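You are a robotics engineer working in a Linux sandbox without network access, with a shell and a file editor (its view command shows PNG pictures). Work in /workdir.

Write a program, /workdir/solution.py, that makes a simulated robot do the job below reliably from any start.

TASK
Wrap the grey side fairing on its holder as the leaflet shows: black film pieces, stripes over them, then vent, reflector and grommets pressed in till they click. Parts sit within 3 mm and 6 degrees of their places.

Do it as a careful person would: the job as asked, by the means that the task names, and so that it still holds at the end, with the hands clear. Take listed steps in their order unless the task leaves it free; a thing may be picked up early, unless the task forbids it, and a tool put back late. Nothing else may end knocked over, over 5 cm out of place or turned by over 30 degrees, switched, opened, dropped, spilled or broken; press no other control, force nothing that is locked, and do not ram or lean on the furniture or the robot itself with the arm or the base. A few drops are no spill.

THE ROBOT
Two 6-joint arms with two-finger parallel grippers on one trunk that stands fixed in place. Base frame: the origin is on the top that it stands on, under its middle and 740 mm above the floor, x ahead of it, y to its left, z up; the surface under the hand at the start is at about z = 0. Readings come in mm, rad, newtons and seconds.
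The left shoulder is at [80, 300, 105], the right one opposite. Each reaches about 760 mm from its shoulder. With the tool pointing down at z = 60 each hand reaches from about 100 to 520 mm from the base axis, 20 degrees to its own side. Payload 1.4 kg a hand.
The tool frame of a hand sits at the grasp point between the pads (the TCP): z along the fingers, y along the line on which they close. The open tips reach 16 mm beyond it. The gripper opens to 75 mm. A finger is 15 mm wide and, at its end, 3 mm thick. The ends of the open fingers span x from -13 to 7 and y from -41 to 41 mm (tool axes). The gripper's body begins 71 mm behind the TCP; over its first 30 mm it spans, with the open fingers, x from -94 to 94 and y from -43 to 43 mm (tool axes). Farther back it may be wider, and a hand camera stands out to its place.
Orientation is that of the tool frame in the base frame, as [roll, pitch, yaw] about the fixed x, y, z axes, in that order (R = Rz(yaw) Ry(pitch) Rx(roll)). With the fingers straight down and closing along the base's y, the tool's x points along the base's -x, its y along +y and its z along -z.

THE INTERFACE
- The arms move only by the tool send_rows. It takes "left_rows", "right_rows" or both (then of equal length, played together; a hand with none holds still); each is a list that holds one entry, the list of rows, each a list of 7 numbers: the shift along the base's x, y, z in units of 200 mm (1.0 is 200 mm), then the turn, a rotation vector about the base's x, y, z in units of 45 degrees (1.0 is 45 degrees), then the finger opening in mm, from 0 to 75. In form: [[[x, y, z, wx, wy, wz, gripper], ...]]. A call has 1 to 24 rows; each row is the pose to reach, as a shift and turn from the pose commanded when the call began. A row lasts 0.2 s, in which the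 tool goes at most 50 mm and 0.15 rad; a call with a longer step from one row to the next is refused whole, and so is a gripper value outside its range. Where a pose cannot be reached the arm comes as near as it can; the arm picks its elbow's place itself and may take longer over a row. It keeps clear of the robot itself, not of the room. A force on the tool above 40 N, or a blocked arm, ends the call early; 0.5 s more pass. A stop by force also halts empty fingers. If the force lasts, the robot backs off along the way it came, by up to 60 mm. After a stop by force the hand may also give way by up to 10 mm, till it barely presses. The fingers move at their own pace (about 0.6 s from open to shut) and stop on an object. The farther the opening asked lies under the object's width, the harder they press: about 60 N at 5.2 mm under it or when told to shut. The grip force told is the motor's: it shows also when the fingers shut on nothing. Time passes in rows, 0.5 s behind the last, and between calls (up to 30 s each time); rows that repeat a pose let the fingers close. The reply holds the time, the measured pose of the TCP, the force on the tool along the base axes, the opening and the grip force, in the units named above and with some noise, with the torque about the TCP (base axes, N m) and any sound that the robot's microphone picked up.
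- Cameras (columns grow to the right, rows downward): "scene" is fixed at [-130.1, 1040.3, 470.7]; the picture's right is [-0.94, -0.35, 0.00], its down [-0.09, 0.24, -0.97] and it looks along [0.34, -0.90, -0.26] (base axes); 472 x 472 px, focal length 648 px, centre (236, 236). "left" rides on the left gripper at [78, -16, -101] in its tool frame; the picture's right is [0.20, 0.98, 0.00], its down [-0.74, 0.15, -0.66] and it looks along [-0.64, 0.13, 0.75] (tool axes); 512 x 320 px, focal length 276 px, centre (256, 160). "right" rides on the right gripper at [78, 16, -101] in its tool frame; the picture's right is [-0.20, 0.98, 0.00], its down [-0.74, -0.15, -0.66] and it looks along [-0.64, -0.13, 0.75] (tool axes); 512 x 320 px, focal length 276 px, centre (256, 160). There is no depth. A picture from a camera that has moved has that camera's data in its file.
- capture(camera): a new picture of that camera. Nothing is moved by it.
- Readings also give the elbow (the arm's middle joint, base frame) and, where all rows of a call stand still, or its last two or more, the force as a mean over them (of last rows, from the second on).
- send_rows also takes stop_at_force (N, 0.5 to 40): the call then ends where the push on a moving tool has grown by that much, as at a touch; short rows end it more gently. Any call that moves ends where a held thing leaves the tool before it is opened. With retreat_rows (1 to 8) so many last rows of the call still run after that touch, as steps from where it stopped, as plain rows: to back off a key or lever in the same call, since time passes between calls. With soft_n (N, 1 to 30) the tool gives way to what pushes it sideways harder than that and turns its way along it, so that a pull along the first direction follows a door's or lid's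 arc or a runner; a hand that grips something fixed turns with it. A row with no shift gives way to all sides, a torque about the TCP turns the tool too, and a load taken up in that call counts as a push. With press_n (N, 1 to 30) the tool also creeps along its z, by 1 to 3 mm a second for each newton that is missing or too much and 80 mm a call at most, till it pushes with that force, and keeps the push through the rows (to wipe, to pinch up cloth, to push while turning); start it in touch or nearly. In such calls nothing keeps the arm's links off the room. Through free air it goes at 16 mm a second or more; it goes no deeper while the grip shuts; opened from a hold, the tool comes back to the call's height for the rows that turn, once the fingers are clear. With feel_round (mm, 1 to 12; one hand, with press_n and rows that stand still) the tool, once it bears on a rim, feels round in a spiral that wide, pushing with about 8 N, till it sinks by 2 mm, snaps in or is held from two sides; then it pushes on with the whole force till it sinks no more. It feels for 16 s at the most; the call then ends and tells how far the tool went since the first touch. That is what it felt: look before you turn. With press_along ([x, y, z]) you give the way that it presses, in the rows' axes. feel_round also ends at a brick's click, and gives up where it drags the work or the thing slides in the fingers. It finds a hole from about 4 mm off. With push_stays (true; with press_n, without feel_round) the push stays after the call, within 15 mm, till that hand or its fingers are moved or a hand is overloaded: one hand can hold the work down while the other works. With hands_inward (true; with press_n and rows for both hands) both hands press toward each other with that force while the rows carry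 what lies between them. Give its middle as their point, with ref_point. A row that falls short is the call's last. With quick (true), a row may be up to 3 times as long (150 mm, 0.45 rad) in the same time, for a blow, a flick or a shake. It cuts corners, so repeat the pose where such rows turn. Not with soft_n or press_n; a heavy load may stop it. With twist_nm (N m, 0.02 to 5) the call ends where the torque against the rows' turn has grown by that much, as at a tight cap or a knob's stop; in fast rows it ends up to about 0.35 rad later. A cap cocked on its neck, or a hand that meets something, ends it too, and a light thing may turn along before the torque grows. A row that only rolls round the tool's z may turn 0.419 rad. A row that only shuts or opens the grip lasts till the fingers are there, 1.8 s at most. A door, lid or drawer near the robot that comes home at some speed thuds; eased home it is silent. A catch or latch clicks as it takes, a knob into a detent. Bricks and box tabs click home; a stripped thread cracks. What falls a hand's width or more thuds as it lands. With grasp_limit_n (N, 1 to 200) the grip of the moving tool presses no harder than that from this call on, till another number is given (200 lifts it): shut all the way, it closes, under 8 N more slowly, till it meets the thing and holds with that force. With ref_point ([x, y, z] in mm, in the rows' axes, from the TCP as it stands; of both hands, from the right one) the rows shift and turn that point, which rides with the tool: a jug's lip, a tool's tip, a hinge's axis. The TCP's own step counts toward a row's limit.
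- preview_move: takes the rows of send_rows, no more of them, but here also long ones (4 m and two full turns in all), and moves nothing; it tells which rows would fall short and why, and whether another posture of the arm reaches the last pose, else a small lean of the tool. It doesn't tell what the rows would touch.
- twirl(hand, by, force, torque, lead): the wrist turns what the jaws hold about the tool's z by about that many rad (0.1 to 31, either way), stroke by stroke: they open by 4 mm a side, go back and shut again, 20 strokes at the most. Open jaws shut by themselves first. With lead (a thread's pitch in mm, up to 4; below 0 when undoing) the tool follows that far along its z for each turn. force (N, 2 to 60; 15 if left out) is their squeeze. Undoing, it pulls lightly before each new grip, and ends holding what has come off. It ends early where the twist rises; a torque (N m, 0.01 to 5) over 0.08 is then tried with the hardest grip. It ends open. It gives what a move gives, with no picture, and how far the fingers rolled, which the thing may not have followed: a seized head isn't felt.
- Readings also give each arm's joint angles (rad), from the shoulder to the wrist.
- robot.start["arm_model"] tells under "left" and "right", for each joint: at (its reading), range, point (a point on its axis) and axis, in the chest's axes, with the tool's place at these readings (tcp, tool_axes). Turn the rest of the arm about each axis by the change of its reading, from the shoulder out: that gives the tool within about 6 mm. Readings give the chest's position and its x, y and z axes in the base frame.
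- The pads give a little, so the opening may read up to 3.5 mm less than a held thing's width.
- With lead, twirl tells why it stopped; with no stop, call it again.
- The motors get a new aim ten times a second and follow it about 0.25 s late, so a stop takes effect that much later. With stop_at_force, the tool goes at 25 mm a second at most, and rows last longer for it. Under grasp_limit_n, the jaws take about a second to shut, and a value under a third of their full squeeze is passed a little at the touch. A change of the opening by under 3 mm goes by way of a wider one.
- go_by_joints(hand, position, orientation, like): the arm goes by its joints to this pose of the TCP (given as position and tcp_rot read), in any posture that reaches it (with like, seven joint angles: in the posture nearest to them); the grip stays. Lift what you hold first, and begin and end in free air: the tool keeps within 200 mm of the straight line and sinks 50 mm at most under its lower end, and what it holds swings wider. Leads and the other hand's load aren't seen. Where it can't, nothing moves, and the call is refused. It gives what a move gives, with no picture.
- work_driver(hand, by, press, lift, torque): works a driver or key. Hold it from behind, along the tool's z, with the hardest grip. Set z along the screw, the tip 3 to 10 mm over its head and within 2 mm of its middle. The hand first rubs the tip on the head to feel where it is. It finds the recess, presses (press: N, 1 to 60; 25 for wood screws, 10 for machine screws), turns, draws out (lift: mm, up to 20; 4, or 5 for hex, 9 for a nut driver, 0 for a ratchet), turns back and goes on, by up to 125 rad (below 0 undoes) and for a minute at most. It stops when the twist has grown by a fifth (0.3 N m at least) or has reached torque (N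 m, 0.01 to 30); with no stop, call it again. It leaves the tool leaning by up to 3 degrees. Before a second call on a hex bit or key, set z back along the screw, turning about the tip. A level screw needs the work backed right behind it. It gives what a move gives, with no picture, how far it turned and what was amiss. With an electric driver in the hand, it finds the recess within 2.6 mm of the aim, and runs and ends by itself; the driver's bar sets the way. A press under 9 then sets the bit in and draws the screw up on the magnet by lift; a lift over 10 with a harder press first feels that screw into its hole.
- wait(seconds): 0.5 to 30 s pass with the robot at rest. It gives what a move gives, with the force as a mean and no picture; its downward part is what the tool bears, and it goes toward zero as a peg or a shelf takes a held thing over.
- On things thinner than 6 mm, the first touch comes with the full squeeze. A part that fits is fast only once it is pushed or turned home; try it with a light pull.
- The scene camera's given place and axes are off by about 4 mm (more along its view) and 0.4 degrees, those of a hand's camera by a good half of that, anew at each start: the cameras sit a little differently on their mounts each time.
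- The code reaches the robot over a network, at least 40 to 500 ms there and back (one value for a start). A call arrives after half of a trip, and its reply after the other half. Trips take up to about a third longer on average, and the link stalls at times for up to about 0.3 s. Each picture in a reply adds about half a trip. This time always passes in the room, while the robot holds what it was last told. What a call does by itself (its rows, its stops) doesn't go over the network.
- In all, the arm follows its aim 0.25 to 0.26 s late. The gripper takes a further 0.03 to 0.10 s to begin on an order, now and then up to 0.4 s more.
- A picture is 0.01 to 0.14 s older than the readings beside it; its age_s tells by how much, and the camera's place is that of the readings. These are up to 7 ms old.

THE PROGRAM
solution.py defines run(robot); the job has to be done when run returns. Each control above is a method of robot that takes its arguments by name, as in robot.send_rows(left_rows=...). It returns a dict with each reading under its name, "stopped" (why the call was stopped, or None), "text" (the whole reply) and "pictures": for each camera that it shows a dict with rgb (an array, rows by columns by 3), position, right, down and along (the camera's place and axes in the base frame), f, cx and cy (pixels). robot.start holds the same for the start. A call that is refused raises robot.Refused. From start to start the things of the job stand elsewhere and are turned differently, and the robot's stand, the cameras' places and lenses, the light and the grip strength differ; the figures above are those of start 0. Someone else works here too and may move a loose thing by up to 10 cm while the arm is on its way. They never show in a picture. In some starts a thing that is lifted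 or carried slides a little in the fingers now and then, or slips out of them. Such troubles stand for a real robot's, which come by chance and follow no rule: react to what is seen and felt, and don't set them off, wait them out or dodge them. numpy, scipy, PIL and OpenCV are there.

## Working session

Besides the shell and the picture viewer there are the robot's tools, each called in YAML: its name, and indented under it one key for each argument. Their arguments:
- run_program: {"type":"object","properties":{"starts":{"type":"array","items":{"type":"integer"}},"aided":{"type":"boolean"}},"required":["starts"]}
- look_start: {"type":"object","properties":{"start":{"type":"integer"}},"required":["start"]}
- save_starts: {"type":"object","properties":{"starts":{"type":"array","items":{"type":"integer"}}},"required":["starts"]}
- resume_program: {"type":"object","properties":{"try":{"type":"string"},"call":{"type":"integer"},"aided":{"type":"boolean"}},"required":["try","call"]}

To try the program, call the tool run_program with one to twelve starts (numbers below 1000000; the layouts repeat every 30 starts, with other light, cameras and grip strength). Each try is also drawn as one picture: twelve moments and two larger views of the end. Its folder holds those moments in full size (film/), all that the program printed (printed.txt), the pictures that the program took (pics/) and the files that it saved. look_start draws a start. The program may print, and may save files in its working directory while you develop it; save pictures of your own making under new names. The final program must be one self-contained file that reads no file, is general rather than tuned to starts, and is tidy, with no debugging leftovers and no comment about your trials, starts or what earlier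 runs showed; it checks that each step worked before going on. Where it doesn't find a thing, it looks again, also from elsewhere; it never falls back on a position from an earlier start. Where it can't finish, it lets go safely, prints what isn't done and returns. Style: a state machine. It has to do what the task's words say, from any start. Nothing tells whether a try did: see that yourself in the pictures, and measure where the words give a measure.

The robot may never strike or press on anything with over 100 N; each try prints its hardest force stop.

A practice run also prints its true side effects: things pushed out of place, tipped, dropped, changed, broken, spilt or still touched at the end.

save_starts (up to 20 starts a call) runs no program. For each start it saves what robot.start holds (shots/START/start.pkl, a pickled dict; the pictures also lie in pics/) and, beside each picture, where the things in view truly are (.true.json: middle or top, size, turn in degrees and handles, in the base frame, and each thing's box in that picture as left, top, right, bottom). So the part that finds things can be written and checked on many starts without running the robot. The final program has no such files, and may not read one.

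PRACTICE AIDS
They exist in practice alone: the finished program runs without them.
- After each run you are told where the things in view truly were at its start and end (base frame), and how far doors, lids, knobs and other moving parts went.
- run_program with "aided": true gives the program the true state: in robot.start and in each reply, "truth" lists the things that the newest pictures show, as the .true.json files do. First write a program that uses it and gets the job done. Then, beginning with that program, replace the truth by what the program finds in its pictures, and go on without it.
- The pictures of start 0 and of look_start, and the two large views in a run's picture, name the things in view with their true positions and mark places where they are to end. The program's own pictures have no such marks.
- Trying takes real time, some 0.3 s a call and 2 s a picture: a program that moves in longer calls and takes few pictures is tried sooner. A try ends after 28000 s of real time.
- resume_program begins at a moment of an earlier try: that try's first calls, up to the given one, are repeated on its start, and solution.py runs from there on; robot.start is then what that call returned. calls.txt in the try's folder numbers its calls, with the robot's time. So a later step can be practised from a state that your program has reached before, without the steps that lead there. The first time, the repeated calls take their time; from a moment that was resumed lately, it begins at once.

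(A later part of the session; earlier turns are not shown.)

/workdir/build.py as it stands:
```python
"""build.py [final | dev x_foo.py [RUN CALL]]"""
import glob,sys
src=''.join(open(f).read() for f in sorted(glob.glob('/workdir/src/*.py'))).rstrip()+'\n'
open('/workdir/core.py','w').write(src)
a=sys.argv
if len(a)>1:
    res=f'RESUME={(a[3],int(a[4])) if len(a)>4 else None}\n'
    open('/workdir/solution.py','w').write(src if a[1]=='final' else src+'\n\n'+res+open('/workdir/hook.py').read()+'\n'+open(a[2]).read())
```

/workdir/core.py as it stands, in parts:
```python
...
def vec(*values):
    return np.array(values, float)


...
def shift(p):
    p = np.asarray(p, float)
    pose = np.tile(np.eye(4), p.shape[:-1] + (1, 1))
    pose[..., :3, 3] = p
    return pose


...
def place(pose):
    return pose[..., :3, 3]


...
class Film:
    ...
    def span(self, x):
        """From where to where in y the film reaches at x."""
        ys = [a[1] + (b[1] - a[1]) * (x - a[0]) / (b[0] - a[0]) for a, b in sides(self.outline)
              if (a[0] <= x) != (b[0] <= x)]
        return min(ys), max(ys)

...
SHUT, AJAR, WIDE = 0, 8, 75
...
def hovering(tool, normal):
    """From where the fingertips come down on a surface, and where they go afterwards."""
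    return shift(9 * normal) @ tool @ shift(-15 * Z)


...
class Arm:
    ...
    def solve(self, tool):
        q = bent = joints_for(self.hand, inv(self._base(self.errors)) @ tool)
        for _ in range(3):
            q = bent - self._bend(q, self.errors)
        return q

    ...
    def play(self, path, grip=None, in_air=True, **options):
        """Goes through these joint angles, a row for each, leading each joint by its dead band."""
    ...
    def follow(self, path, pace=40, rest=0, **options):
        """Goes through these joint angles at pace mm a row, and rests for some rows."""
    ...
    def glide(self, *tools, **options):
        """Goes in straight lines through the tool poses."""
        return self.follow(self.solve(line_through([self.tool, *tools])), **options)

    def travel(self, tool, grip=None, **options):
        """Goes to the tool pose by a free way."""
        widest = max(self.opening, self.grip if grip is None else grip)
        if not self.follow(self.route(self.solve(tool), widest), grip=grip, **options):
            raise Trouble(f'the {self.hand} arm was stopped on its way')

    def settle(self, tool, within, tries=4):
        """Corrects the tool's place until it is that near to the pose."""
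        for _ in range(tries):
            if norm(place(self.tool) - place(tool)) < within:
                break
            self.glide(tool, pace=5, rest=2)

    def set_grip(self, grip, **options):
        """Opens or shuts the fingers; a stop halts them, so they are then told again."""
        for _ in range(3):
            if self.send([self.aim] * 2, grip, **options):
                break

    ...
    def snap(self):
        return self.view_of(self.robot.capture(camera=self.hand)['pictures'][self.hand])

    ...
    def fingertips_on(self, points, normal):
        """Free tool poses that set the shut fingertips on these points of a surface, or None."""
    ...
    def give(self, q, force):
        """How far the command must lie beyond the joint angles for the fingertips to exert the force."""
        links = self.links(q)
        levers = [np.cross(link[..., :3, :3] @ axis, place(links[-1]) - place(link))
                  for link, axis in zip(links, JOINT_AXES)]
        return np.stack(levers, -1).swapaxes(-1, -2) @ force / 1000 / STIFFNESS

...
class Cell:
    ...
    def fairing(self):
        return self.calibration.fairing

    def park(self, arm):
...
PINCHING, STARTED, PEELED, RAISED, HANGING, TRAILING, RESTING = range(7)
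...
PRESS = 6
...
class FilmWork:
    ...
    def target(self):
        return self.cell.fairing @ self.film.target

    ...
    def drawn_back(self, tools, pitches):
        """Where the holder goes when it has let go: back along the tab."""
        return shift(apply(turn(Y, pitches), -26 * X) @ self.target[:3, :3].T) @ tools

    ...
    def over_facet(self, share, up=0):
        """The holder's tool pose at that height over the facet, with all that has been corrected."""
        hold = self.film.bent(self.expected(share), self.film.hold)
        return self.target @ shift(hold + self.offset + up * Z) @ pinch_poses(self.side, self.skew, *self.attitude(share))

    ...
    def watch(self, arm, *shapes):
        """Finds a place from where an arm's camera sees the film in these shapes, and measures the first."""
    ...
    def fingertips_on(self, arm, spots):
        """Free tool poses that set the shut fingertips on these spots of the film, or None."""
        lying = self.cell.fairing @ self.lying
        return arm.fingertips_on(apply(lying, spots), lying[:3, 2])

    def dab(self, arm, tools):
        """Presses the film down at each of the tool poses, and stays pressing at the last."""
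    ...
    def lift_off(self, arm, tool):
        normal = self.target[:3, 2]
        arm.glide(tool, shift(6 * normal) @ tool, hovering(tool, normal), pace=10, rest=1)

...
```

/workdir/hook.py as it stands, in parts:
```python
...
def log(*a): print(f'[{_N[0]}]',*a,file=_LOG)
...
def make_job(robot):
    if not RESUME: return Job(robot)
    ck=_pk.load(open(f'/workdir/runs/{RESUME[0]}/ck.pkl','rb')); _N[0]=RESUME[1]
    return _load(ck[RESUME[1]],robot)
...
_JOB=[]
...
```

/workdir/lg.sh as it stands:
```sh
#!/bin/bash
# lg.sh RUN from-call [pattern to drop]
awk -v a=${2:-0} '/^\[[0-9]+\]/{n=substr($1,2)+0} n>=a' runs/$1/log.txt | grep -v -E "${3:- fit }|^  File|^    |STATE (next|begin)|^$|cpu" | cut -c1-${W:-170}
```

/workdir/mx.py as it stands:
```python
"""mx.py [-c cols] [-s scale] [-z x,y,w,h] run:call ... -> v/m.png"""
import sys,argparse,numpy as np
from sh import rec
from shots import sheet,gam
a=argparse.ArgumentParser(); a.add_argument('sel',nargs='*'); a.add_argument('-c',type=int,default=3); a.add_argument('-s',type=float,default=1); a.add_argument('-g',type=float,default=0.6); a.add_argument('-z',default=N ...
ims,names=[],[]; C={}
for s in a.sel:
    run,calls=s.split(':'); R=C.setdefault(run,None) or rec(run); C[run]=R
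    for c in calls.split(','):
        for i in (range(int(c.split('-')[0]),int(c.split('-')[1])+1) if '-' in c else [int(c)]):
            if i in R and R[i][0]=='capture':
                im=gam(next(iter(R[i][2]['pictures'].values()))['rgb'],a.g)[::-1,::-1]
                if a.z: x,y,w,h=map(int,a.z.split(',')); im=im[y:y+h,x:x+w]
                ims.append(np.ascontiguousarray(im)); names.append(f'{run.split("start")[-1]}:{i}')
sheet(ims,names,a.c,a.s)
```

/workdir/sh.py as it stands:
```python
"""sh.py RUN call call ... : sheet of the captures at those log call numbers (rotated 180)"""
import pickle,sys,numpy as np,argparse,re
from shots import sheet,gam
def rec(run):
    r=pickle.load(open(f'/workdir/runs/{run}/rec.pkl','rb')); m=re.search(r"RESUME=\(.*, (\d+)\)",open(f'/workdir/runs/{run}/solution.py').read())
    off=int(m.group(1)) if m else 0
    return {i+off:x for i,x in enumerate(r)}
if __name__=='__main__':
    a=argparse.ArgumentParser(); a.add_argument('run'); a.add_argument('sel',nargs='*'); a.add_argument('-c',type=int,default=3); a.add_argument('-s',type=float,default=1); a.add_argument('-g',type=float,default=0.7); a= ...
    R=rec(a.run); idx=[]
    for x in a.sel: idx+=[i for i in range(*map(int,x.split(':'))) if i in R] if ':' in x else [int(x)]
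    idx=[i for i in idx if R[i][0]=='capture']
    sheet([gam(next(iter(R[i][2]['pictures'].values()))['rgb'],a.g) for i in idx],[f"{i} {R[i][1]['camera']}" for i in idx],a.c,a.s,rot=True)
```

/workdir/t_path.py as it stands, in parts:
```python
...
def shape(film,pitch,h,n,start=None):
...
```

View /workdir/v/m.png

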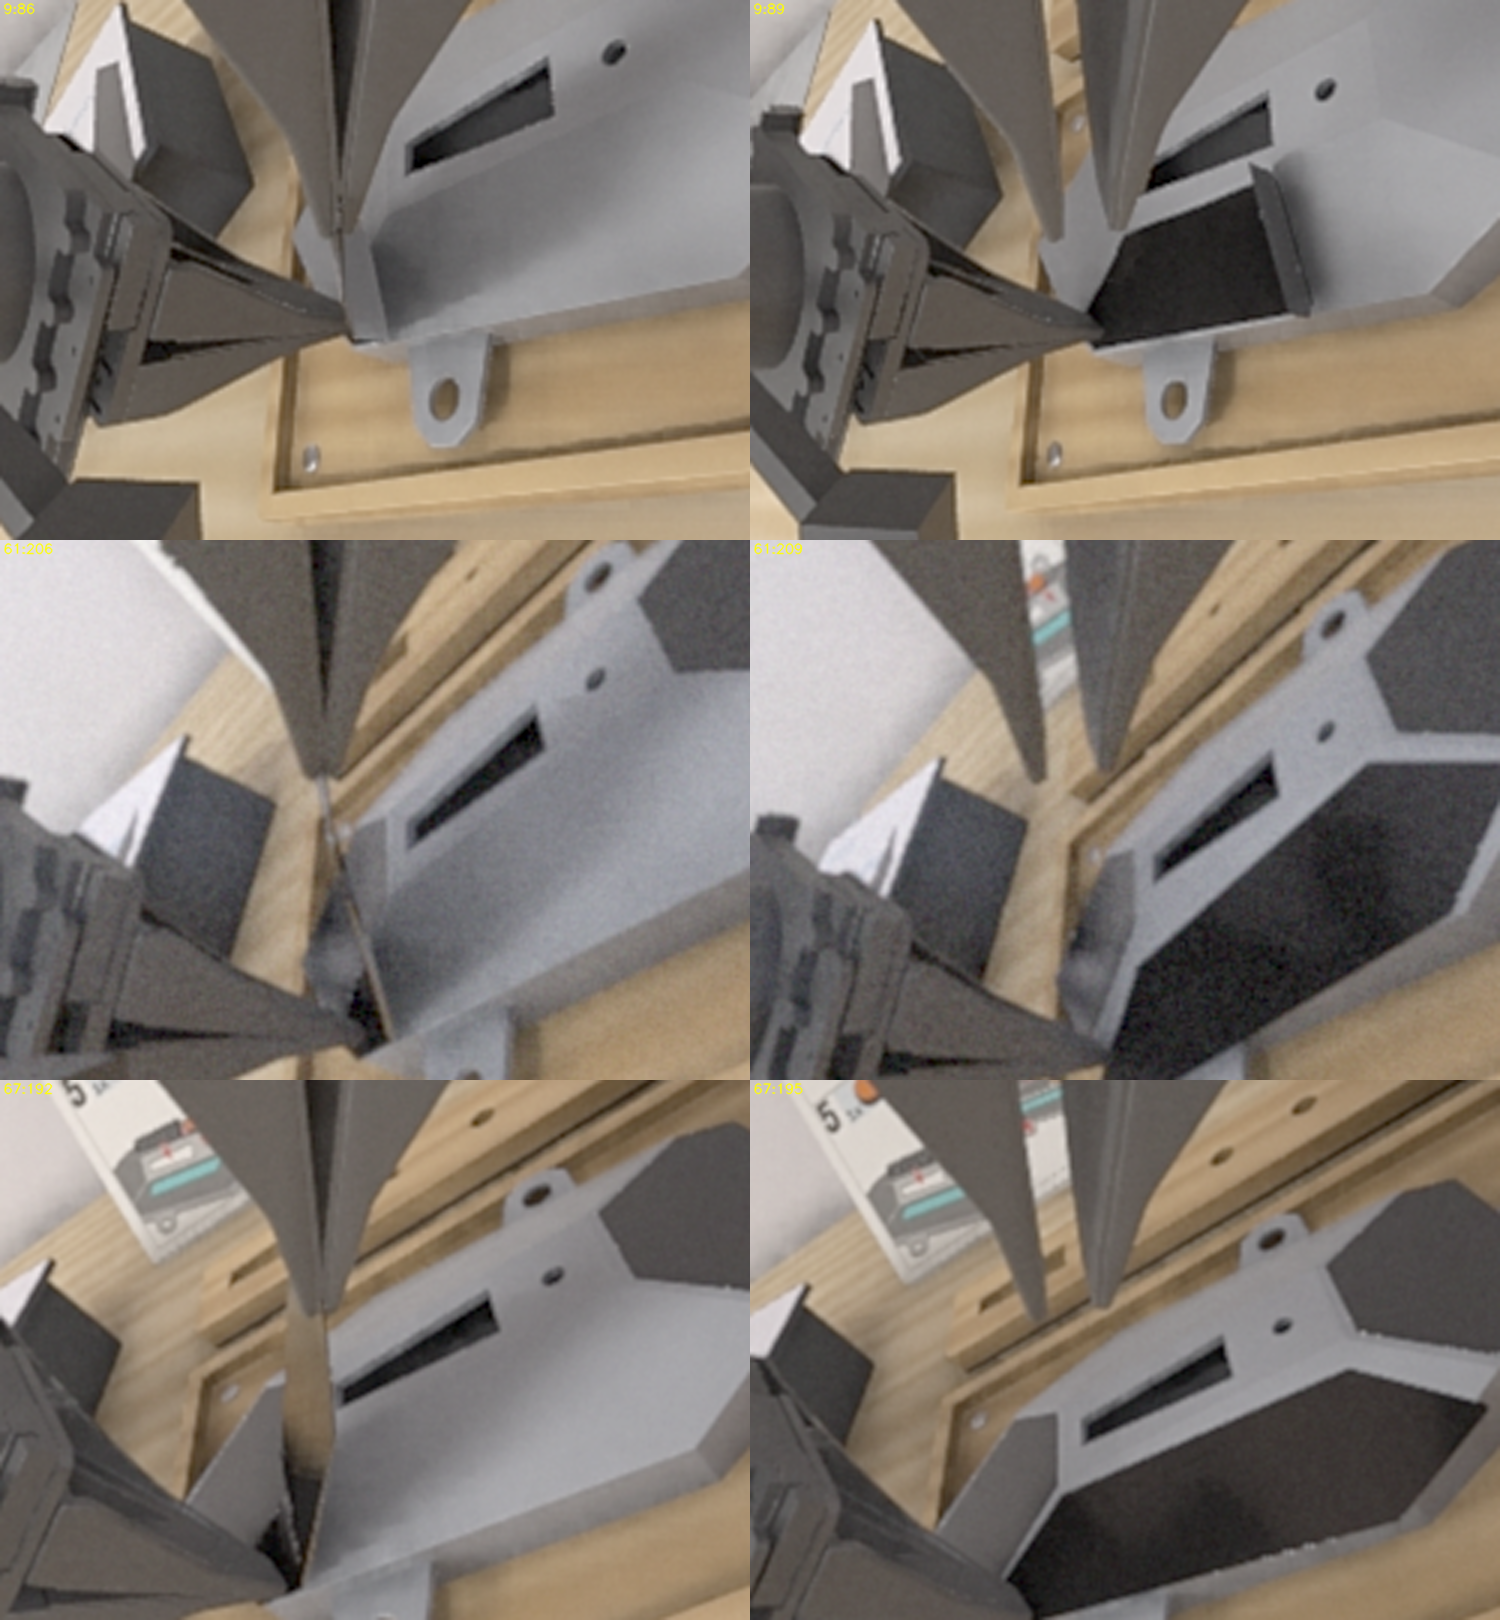

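View /workdir/runs/046_start9/film.png

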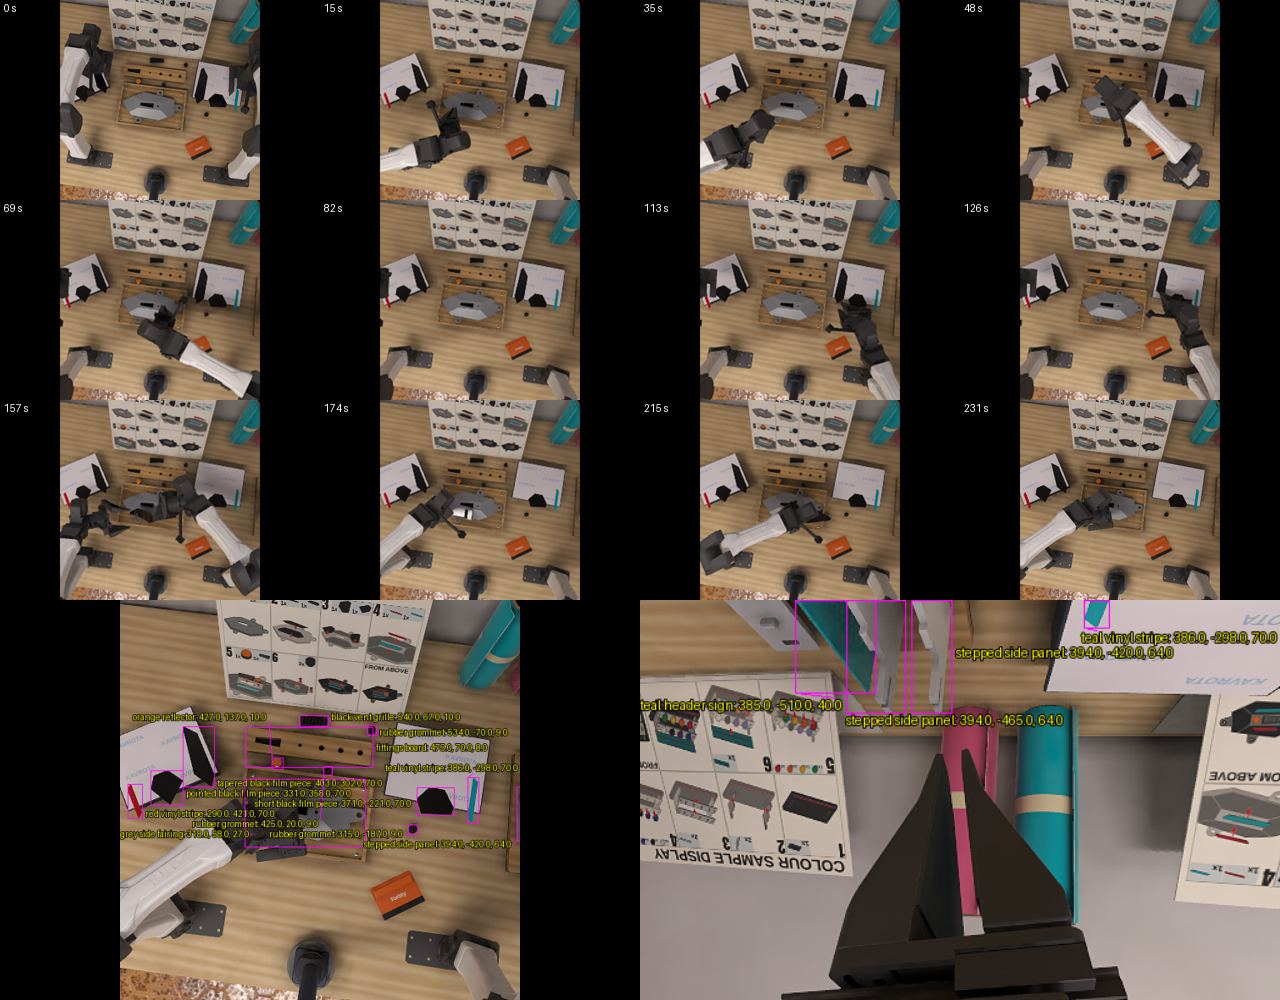

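```bash
cd /workdir && W=150 ./lg.sh 046_start61 179 | head -30; W=150 ./lg.sh 046_start67 179 | head -20;  W=150 ./lg.sh 046_start0 129 | head -50
```

```text
[179] lags [0, 1, 0, 1, 1, 0]
[179] STATE carry long film t 386.8
[181] STATE land long film t 392.4
[185] meas S0.35 r0 tip   1.0   3.1 tab  -1.9   1.2  -3.4 hd  1.4 sl 25 off [0. 0. 0.] skew 0 F
[187] meas S0.00 r1 tip  -2.2   0.7 tab  -3.9   1.4  -3.1 hd -0.2 sl 10 off [-1.   0.9  0. ] skew -1 F
[189] meas S0.00 r2 tip  -2.5  -1.0 tab  -3.9   0.1  -2.9 hd -0.3 sl  9 off [0.2 0.3 0. ] skew -1 F
[191] meas S0.00 r3 tip  -2.2  -0.0 tab  -2.9   1.3  -2.3 hd -0.3 sl  9 off [1.6 0.6 0. ] skew -1 F
[193] meas S0.00 r4 tip  -1.7   0.5 tab  -2.2   0.5  -2.8 hd  0.1 sl  8 off [2.8 0.4 0. ] skew -1 F
[195] meas S0.00 r5 tip   1.1   0.4 tab  -0.2   0.4  -2.7 hd  0.1 sl 10 off [3.8 0.1 0. ] skew -1 F
[197] meas S0.00 r6 tip   1.2   0.2 tab  -0.1   0.7  -2.6 hd -0.2 sl 10 off [ 3.2 -0.   0. ] skew -1 F
[199] meas S0.00 r7 tip  -0.4  -1.8 tab  -0.8  -0.7  -3.1 hd -0.4 sl  7 off [ 2.5 -0.3  0. ] skew -1 F
[201] meas S0.00 r8 tip   0.4  -0.4 tab  -1.0  -0.1  -3.7 hd -0.2 sl  8 off [2.7 0.4 0. ] skew -1 F
[201] STATE pin long film t 425.4
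[205] dab left 1 off [2.1  0.28 0.21] lean 0 force [-0.5 -0.6  2.4]
[208] let_go lag [-0.81 -0.12  2.78] helper [ 4.85  2.88 -5.98]
[210] STATE smooth long film t 439.6
[224] dab left 25 off [ 4.56 -0.05 -1.01] lean 0 force [-1.9 -0.5  4.4]
[225] STATE check long film t 492.4
[227] FINAL long film x y deg [3.15 4.89 4.92] corner 12.3
[227] STATE finish  t 495.9
[179] lags [4, 2, 1, 3, 3, 1]
[179] STATE carry long film t 362.1
[181] STATE land long film t 367.7
[185] meas S0.35 r0 tip  -3.9   2.5 tab  -5.7   0.4  -1.6 hd  1.4 sl 26 off [0. 0. 0.] skew 0 F
[187] meas S0.00 r1 tip   0.1  -0.7 tab  -0.0   2.8  -0.9 hd -0.8 sl 10 off [3.9 2.7 0. ] skew -2 F
[187] STATE pin long film t 384.7
[191] dab left 1 off [ 1.09  0.24 -1.12] lean 15 force [-0.9 -0.9  5. ]
[194] let_go lag [-0.24 -0.32  1.07] helper [ 20.19   6.   -22.92]
[196] STATE smooth long film t 398.4
[211] dab left 25 off [ 2.87  0.5  -3.97] lean 30 force [-2.   0.1  6.3]
[212] STATE check long film t 456.2
[214] FINAL long film x y deg [ 1.14  3.89 -2.84] corner 8.5
[214] STATE finish  t 459.2
[129] lags [2, 1, 0, 1, 3, 2]
[129] STATE carry teal stripe t 267.3
[132] STATE land teal stripe t 273.9
[135] meas S0.35 r0 tip  -2.7  11.4 tab  -1.3   1.3   0.3 hd  7.6 sl 27 off [0. 0. 0.] skew -10 F
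[137] meas S0.35 r1 tip   0.5   0.6 tab   1.1   9.4   0.5 hd -6.1 sl 30 off [2.2 9.8 0. ] skew -24 F
[139] meas S0.35 r2 tip  -0.9  -1.0 tab  -0.1  -7.3   0.2 hd  4.6 sl 27 off [ 1.5 -7.8  0. ] skew -13 F
[141] meas S0.35 r3 tip   0.7  -0.0 tab   1.2   5.8   0.8 hd -3.5 sl 30 off [2.2 6.  0. ] skew -22 F
[143] meas S0.35 r4 tip  -0.6   0.0 tab  -0.0  -3.2   0.4 hd  2.9 sl 28 off [ 1.4 -3.8  0. ] skew -15 F
[145] meas S0.00 r5 tip   1.9   1.5 tab   1.6   4.4   0.6 hd -1.3 sl 13 off [1.9 4.2 0. ] skew -20 F
[147] meas S0.00 r6 tip  -0.1   0.2 tab  -0.1   1.5   0.6 hd -0.5 sl 13 off [ 0.9 -0.   0. ] skew -17 F
[147] STATE pin teal stripe t 301.3
[151] dab left 1 off [ 1.99  0.51 -0.24] lean 30 force [-2.1  0.3  5.5]
[154] let_go lag [-1.29  0.36  0.1 ] helper [ 28.15  11.06 -31.31]
[156] STATE smooth teal stripe t 313.0
[164] dab left 7 off [ 2.89  0.1  -2.88] lean 15 force [-2.2 -1.5  7.6]
[165] STATE check teal stripe t 333.2
[167] FINAL teal stripe x y deg [-0.38  3.92 -3.62] corner 7.2
[167] STATE approach short film t 336.3
[168] plan short film pitch [35. 35. 40. 50. 70. 50. 50.] roll [0. 0. 0. 0. 0. 0. 0.] skew -10 side 1
[170] see_block True moved [-1.43 -0.74  0.75] tool off [-23.01   6.26  16.43]
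[170] STATE pinch short film t 348.1
[172] see_block True moved [1.2  0.99 0.07] tool off [-0.41 -0.27 -0.03]
[177] STATE peel short film t 357.2
[180] rock_loose True lag 0.5
[188] lags [9, 0, 1, 1, 1, 1]
[188] STATE carry short film t 370.3
[190] STATE land short film t 374.9
[193] measure FAILED
[195] measure FAILED
[197] measure FAILED
[199] measure FAILED
[199] Traceback (most recent call last):
<run_path>.Trouble: the short film is not to be seen on the fairing
```

```bash
cd /workdir && python3 mx.py -c 3 046_start61:202,206,209,227 046_start0:180-199 046_start55:86,89,109
```

```text
(no output)
```

View /workdir/v/m.png

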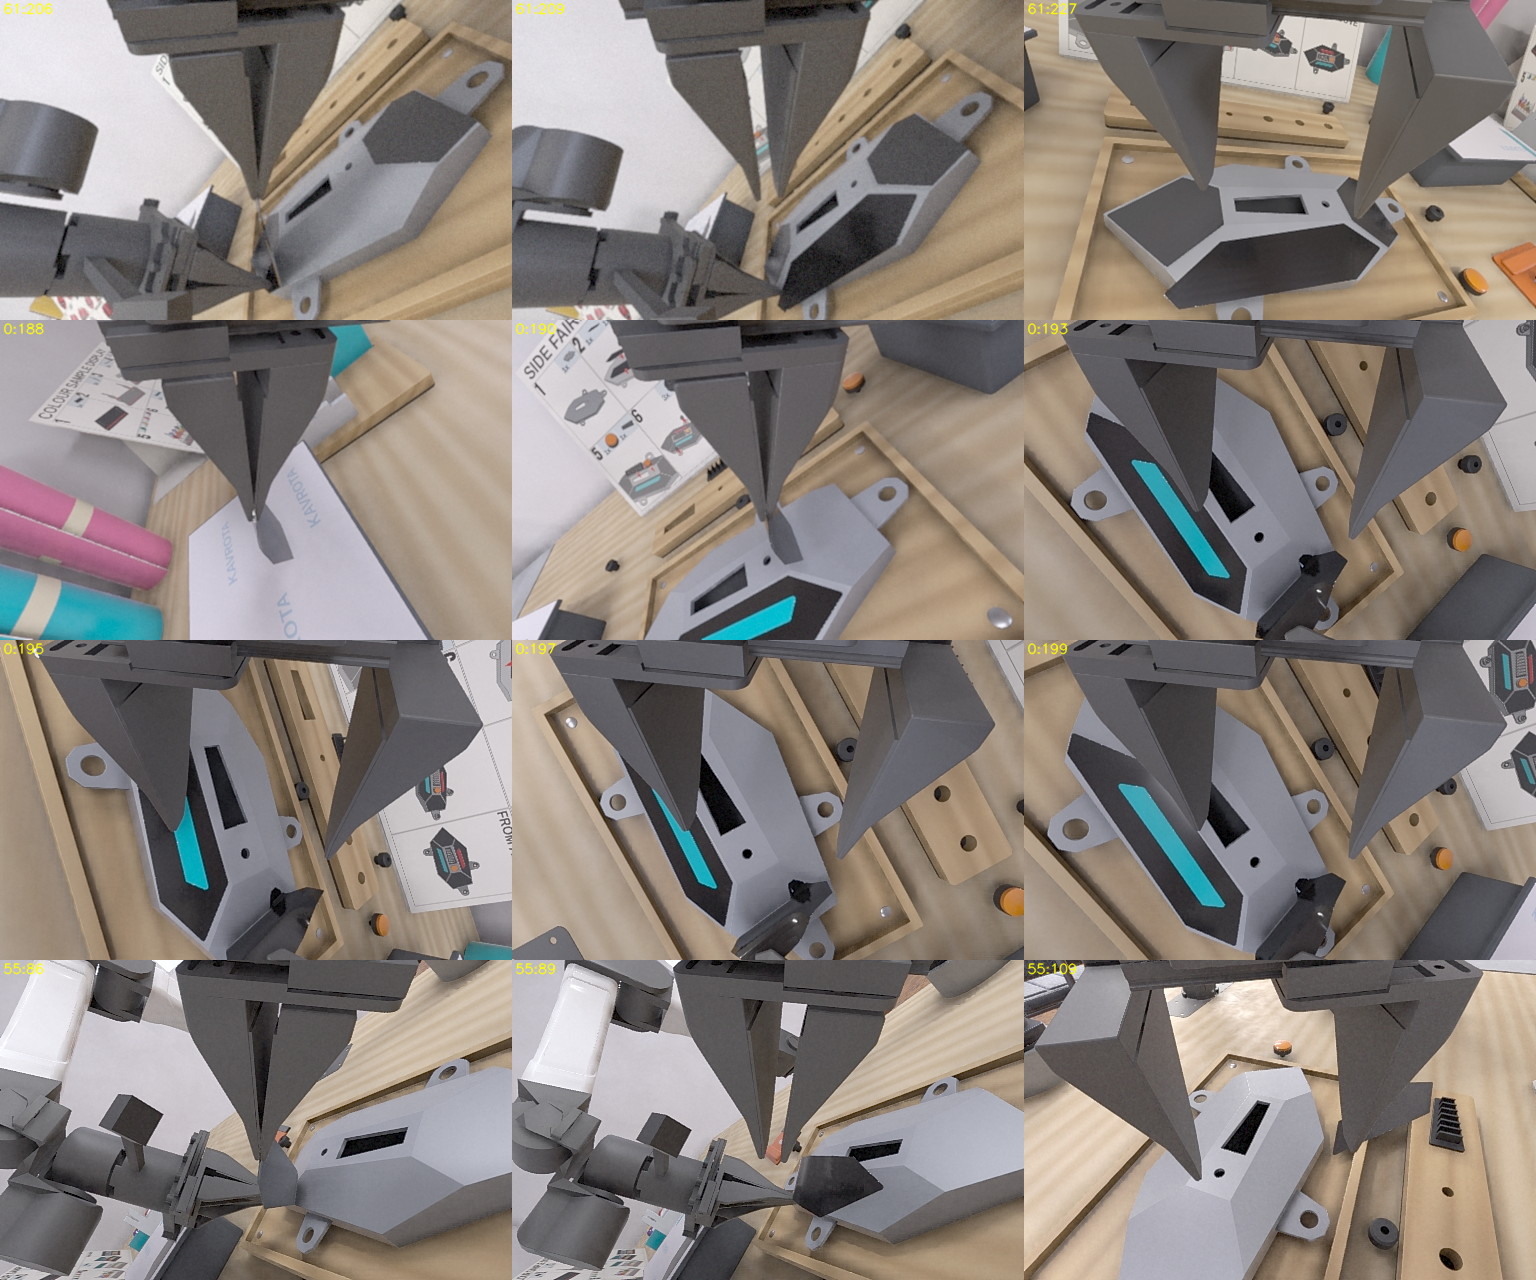

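```bash
cd /workdir && cat > x_chk.py <<'E'
@dev
def run(robot):
    job=make_job(robot); _JOB[:]=[job]; w=job.work; c=job.cell
    s=w.shape.copy(); c.park(w.holder)
    def look(): w.watch(w.helper,0*s); w.shape=s.copy()
    look()
    spots=w.waiting[0]
    for part in (spots[:1],spots[1:3],spots[3:9]):
        tools=w.fingertips_on(w.helper,part); w.dab(w.helper,tools); w.lift_off(w.helper,tools[-1]); look()
E
python3 build.py dev x_chk.py 046_start61 210
```

```text
(no output)
```

resume_program:
  try: "046_start61"
  call: 210

```text
start 61: the program ran to its end; ended at 490 s after 25 calls; force stops 0; side effects: none; picture: runs/047_start61/film.png
truly, at the start (base frame, mm): long black film piece middle [424.0, -187.0, 70.0], turned -177.0 degrees; teal vinyl stripe middle [401.0, -346.0, 70.0], turned -177.0 degrees; tapered black film piece middle [387.0, 330.0, 70.0], turned -18.0 degrees; red vinyl stripe middle [400.0, 491.0, 70.0], turned -18.0 degrees; pointed black film piece middle [380.0, 416.0, 70.0], turned -18.0 degrees; short black film piece middle [375.0, -270.0, 70.0], turned -177.0 degrees; black vent grille middle [536.0, 139.0, 10.0], turned 104.0 degrees; orange reflector middle [250.0, -118.0, 10.0], turned -18.0 degrees; rubber grommet middle [237.0, -228.0, 13.0], turned 106.0 degrees; rubber grommet middle [536.0, -78.0, 9.0], turned -60.0 degrees; liner block middle [453.0, -259.0, 35.0], turned -87.0 degrees; liner block middle [439.0, 390.0, 35.0], turned -108.0 degrees; stepped side panel middle [394.0, -420.0, 64.0], turned -90.0 degrees; stepped side panel middle [394.0, -465.0, 64.0], turned -90.0 degrees; orange felt squeegee middle [244.0, -243.0, 5.0], turned -82.0 degrees; slotted rack middle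 [385.0, -465.0, 9.0], turned -90.0 degrees
truly, at the end (base frame, mm): long black film piece middle [278.0, 73.0, 34.0], turned -85.0 degrees; teal vinyl stripe middle [400.0, -346.0, 70.0], turned -177.0 degrees; tapered black film piece middle [387.0, 330.0, 70.0], turned -18.0 degrees; red vinyl stripe middle [400.0, 491.0, 70.0], turned -18.0 degrees; pointed black film piece middle [315.0, 155.0, 34.0], turned -90.0 degrees; short black film piece middle [323.0, -18.0, 33.0], turned -88.0 degrees; black vent grille middle [536.0, 139.0, 10.0], turned 104.0 degrees; orange reflector middle [250.0, -118.0, 10.0], turned -18.0 degrees; rubber grommet middle [329.0, -137.0, 9.0], turned -169.0 degrees; rubber grommet middle [536.0, -78.0, 9.0], turned -60.0 degrees; grey side fairing middle [318.0, 59.0, 27.0], turned -90.0 degrees; stepped side panel middle [394.0, -420.0, 64.0], turned -90.0 degrees; stepped side panel middle [394.0, -465.0, 64.0], turned -90.0 degrees; fittings board middle [475.0, 70.0, 8.0], turned -90.0 degrees; teal header sign middle [385.0, -510.0, 40.0], turned 0.0 degrees; slotted rack middle [385.0, -465.0, 9.0], turned -90.0 degrees
```

```bash
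cd /workdir && ./lg.sh 047_start61 0; python3 mx.py -c 2 -s 1.5 047_start61:210-260
```

```text
[213] FINAL long film x y deg [3.04 4.87 4.91] corner 12.2
[216] dab left 1 off [ 0.43  0.11 -0.15] lean 0 force [-0.3  0.5  4.5]
[219] FINAL long film x y deg [3.14 4.95 4.91] corner 12.3
[224] dab left 2 off [ 2.8   1.9  -0.39] lean 0 force [-2.8  0.3  4.7]
[227] FINAL long film x y deg [3.14 4.91 4.89] corner 12.2
[232] dab left 6 off [-0.21  0.62 -0.56] lean 0 force [-2.   0.1  6.4]
[235] FINAL long film x y deg [3.11 4.89 4.9 ] corner 12.2
```

View /workdir/v/m.png

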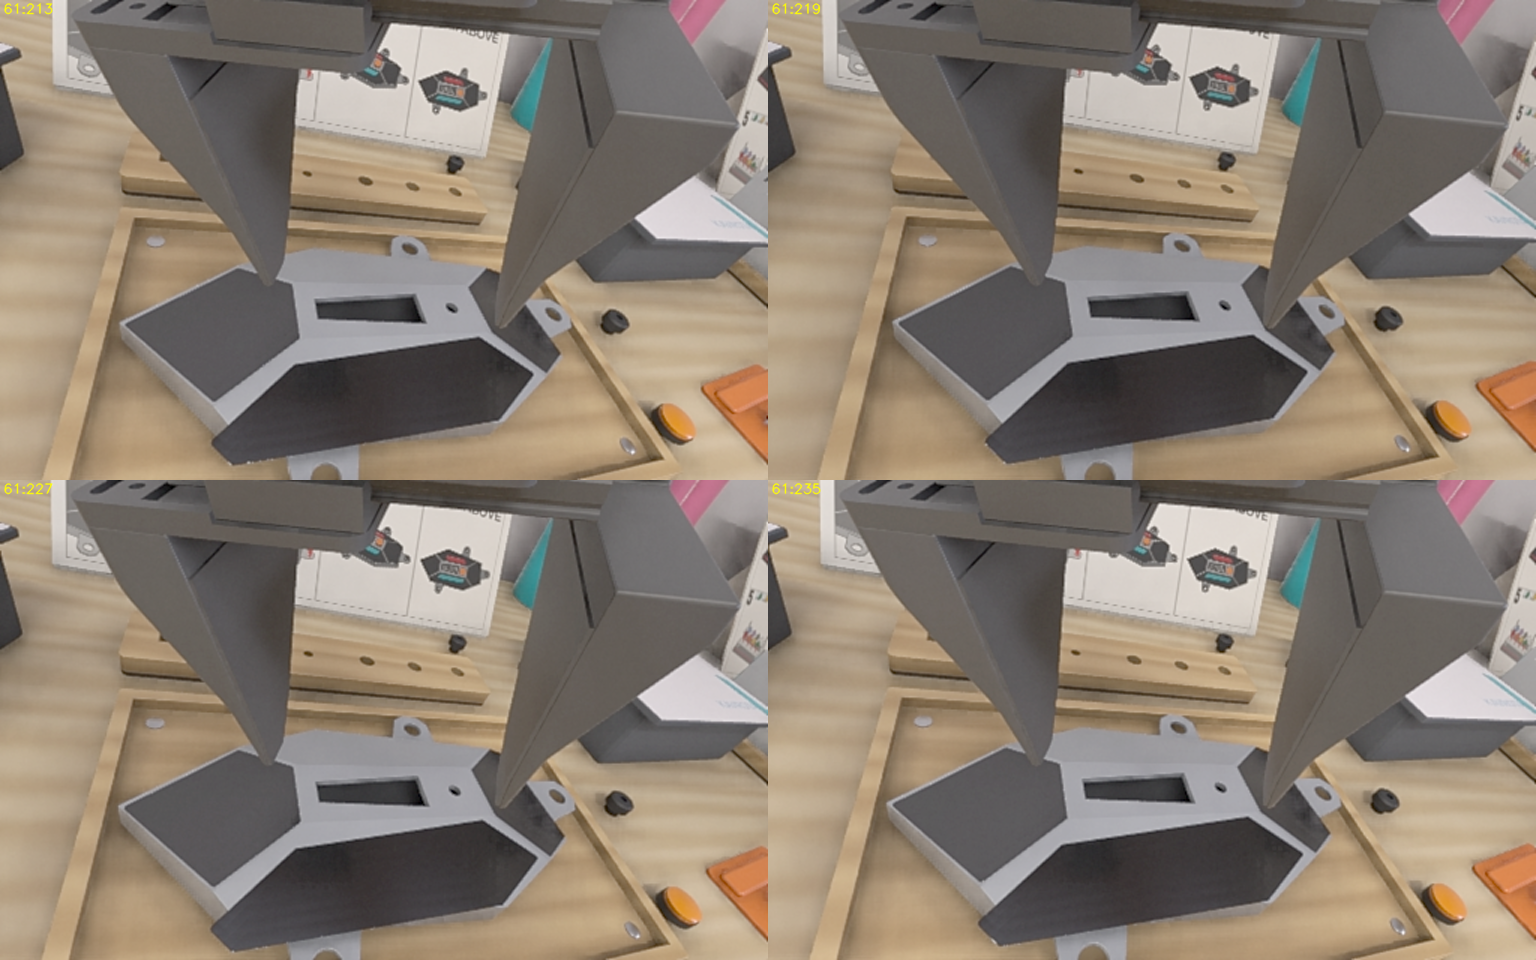

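```bash
cd /workdir && cat > x_chk.py <<'E'
@dev
def run(robot):
    job=make_job(robot); _JOB[:]=[job]; w=job.work; c=job.cell
    film,holder,arm=w.film,w.holder,w.helper
    away = w.drawn_back(w.over_facet(0), w.pitches[RESTING]); holder.claim=[holder.solve(away)]
    x = film.length / 2 - 9
    tools = w.fingertips_on(arm, vec(x, np.mean(film.span(x)), 0)[None]); normal=w.target[:3,2]; L=c.fairing@w.lying
    def say(n): arm.snap(); log(n,'off',(place(arm.tool)-place(tools[0]))@L[:3,:3],arm.force)
    arm.travel(hovering(tools[0], normal), SHUT); say('hover')
    arm.glide(shift(9 * normal) @ tools[0], pace=8, rest=1)
    arm.settle(shift(8 * normal) @ tools[0], 1.3, 3); say('above')
    pecks = arm.pecks(tools, normal, PRESS)
    arm.play(pecks.reshape(-1,6)[:-2],in_air=False); say('pressed')
    holder.set_grip(AJAR); say('ajar')
    holder.glide(away, pace=6, in_air=False); say('away')
    w.lift_off(arm,tools[-1]); say('off')
E
python3 build.py dev x_chk.py 046_start61 201
```

```text
(no output)
```

resume_program:
  try: "046_start61"
  call: 201

```text
start 61: the program ran to its end; ended at 440 s after 12 calls; force stops 0; side effects: none; picture: runs/048_start61/film.png
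truly, at the start (base frame, mm): long black film piece middle [424.0, -187.0, 70.0], turned -177.0 degrees; teal vinyl stripe middle [401.0, -346.0, 70.0], turned -177.0 degrees; tapered black film piece middle [387.0, 330.0, 70.0], turned -18.0 degrees; red vinyl stripe middle [400.0, 491.0, 70.0], turned -18.0 degrees; pointed black film piece middle [380.0, 416.0, 70.0], turned -18.0 degrees; short black film piece middle [375.0, -270.0, 70.0], turned -177.0 degrees; black vent grille middle [536.0, 139.0, 10.0], turned 104.0 degrees; orange reflector middle [250.0, -118.0, 10.0], turned -18.0 degrees; rubber grommet middle [237.0, -228.0, 13.0], turned 106.0 degrees; rubber grommet middle [536.0, -78.0, 9.0], turned -60.0 degrees; liner block middle [453.0, -259.0, 35.0], turned -87.0 degrees; liner block middle [439.0, 390.0, 35.0], turned -108.0 degrees; stepped side panel middle [394.0, -420.0, 64.0], turned -90.0 degrees; stepped side panel middle [394.0, -465.0, 64.0], turned -90.0 degrees; orange felt squeegee middle [244.0, -243.0, 5.0], turned -82.0 degrees; slotted rack middle [385.0, -465.0, 9.0], turned -90.0 degrees
truly, at the end (base frame, mm): long black film piece middle [283.0, 73.0, 35.0], turned -90.0 degrees; tapered black film piece middle [387.0, 330.0, 70.0], turned -18.0 degrees; red vinyl stripe middle [400.0, 491.0, 70.0], turned -18.0 degrees; pointed black film piece middle [315.0, 155.0, 34.0], turned -90.0 degrees; short black film piece middle [323.0, -18.0, 33.0], turned -88.0 degrees; black vent grille middle [536.0, 139.0, 10.0], turned 104.0 degrees; rubber grommet middle [329.0, -137.0, 9.0], turned -169.0 degrees; rubber grommet middle [536.0, -78.0, 9.0], turned -60.0 degrees; grey side fairing middle [318.0, 59.0, 27.0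], turned -90.0 degrees; fittings board middle [475.0, 70.0, 8.0], turned -90.0 degrees; liner block middle [439.0, 391.0, 35.0], turned -108.0 degrees; liner block middle [452.0, -259.0, 35.0], turned -87.0 degrees; side fairing leaflet middle [669.0, 70.0, 133.0], turned -90.0 degrees
```

```bash
cd /workdir && ./lg.sh 048_start61 0; python3 mx.py -c 3 -s 2 -z 130,90,256,200 048_start61:201-260
```

```text
[203] hover off [-0.47 -0.26 24.23] [ 0.7 -0.2  0.8]
[205] above off [ 0.22 -0.59  8.36] [ 0.7 -0.5  0.9]
[207] pressed off [ 0.52 -1.63 -0.45] [-1.2 -1.1  5.9]
[209] ajar off [ 0.5  -1.53 -0.41] [-1.1 -0.5  5.2]
[211] away off [ 0.52 -1.54 -0.41] [-0.8  0.1  4.2]
[213] off off [ 0.78  0.2  23.78] [-0.3  0.4  0.2]
```

View /workdir/v/m.png

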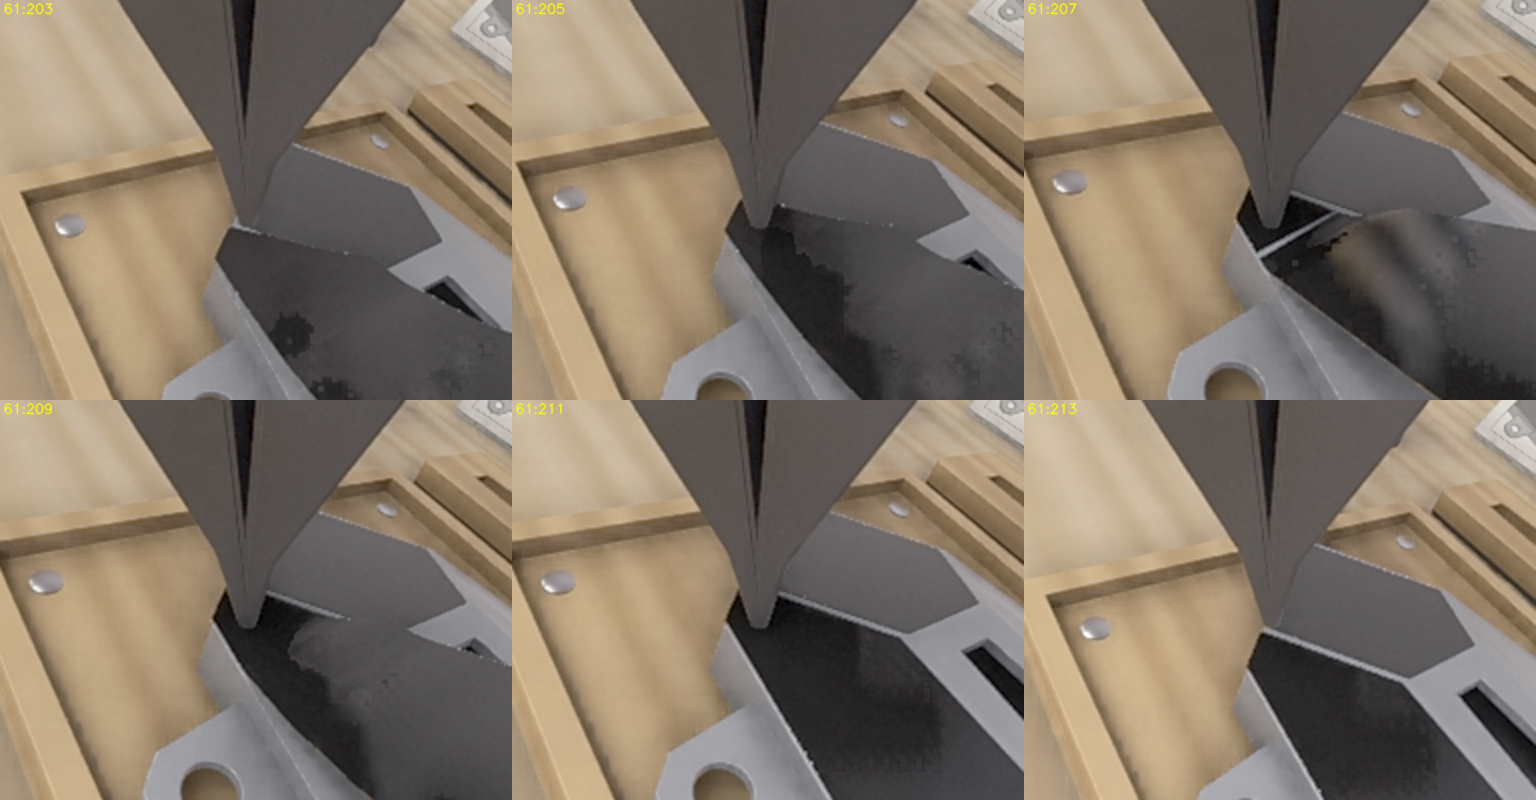

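```bash
cd /workdir && cat > x_chk.py <<'E'
@dev
def run(robot):
    job=make_job(robot); _JOB[:]=[job]; w=job.work; c=job.cell
    film,holder,arm=w.film,w.holder,w.helper
    away = w.drawn_back(w.over_facet(0), w.pitches[RESTING]); holder.claim=[holder.solve(away)]
    x = film.length / 2 - 9
    tools = w.fingertips_on(arm, vec(x, np.mean(film.span(x)), 0)[None]); normal=w.target[:3,2]; L=c.fairing@w.lying
    def say(n): arm.snap(); log(n,'off',(place(arm.tool)-place(tools[0]))@L[:3,:3],arm.force)
    arm.travel(hovering(tools[0], normal), SHUT)
    arm.glide(shift(9 * normal) @ tools[0], pace=8, rest=1)
    arm.settle(shift(8 * normal) @ tools[0], 1.3, 3)
    for h in (4,2,1,0,-1):
        arm.follow(arm.solve(shift(h*normal)@tools),pace=2,rest=1,in_air=False); say(h)
    q=arm.solve(tools)
    for f in (2,3,4,6,6,6,9):
        arm.play(np.tile(q+arm.give(q,-f*normal),(2,1)),in_air=False); say('F%d'%f)
E
python3 build.py dev x_chk.py 046_start61 201
```

```text
(no output)
```

resume_program:
  try: "046_start61"
  call: 201

```text
start 61: the program ran to its end; ended at 452 s after 27 calls; force stops 0; side effects: wp front is still touched; picture: runs/049_start61/film.png
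truly, at the start (base frame, mm): long black film piece middle [424.0, -187.0, 70.0], turned -177.0 degrees; teal vinyl stripe middle [401.0, -346.0, 70.0], turned -177.0 degrees; tapered black film piece middle [387.0, 330.0, 70.0], turned -18.0 degrees; red vinyl stripe middle [400.0, 491.0, 70.0], turned -18.0 degrees; pointed black film piece middle [380.0, 416.0, 70.0], turned -18.0 degrees; short black film piece middle [375.0, -270.0, 70.0], turned -177.0 degrees; black vent grille middle [536.0, 139.0, 10.0], turned 104.0 degrees; orange reflector middle [250.0, -118.0, 10.0], turned -18.0 degrees; rubber grommet middle [237.0, -228.0, 13.0], turned 106.0 degrees; rubber grommet middle [536.0, -78.0, 9.0], turned -60.0 degrees; liner block middle [453.0, -259.0, 35.0], turned -87.0 degrees; liner block middle [439.0, 390.0, 35.0], turned -108.0 degrees; stepped side panel middle [394.0, -420.0, 64.0], turned -90.0 degrees; stepped side panel middle [394.0, -465.0, 64.0], turned -90.0 degrees; orange felt squeegee middle [244.0, -243.0, 5.0], turned -82.0 degrees; slotted rack middle [385.0, -465.0, 9.0], turned -90.0 degrees
truly, at the end (base frame, mm): long black film piece middle [268.0, 92.0, 79.0], turned -108.0 degrees; tapered black film piece middle [387.0, 330.0, 70.0], turned -18.0 degrees; red vinyl stripe middle [400.0, 491.0, 70.0], turned -18.0 degrees; pointed black film piece middle [315.0, 155.0, 34.0], turned -90.0 degrees; short black film piece middle [322.0, -18.0, 33.0], turned -88.0 degrees; black vent grille middle [536.0, 139.0, 10.0], turned 104.0 degrees; rubber grommet middle [329.0, -137.0, 9.0], turned -169.0 degrees; rubber grommet middle [536.0, -78.0, 9.0], turned -60.0 degrees; grey side fairing middle [318.0, 59.0, 27.0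], turned -90.0 degrees; fittings board middle [475.0, 70.0, 8.0], turned -90.0 degrees; liner block middle [439.0, 391.0, 35.0], turned -108.0 degrees; liner block middle [452.0, -259.0, 35.0], turned -87.0 degrees; side fairing leaflet middle [669.0, 70.0, 133.0], turned -90.0 degrees
```

```bash
cd /workdir && ./lg.sh 049_start61 0; python3 mx.py -c 4 -s 2 -z 190,130,190,150 049_start61:201-260
```

```text
[206] 4 off [ 0.34 -0.04  4.11] [-0.7 -0.1 -0.8]
[208] 2 off [ 0.55 -0.58  2.56] [0.8 0.7 0.8]
[210] 1 off [-0.26  0.24  1.88] [ 0.  -0.1  0.2]
[212] 0 off [ 0.21 -0.67  1.15] [0.  0.  1.2]
[214] -1 off [-1.39 -0.81  0.14] [-0.9  0.2  0.1]
[216] F2 off [-0.28 -1.27  0.31] [-0.6 -1.1  3.2]
[218] F3 off [-0.63 -0.96  0.3 ] [-1.1 -0.2  2.3]
[220] F4 off [-0.23 -1.21  0.11] [-1.3 -0.6  4.6]
[222] F6 off [-0.03 -1.18  0.02] [-1.4 -1.6  5.3]
[224] F6 off [-0.03 -1.18  0.02] [-1.8 -1.   5.1]
[226] F6 off [-0.03 -1.18  0.02] [-2.4 -0.9  6. ]
[228] F9 off [ 0.06 -0.92 -0.52] [-3.1 -1.6  9.4]
```

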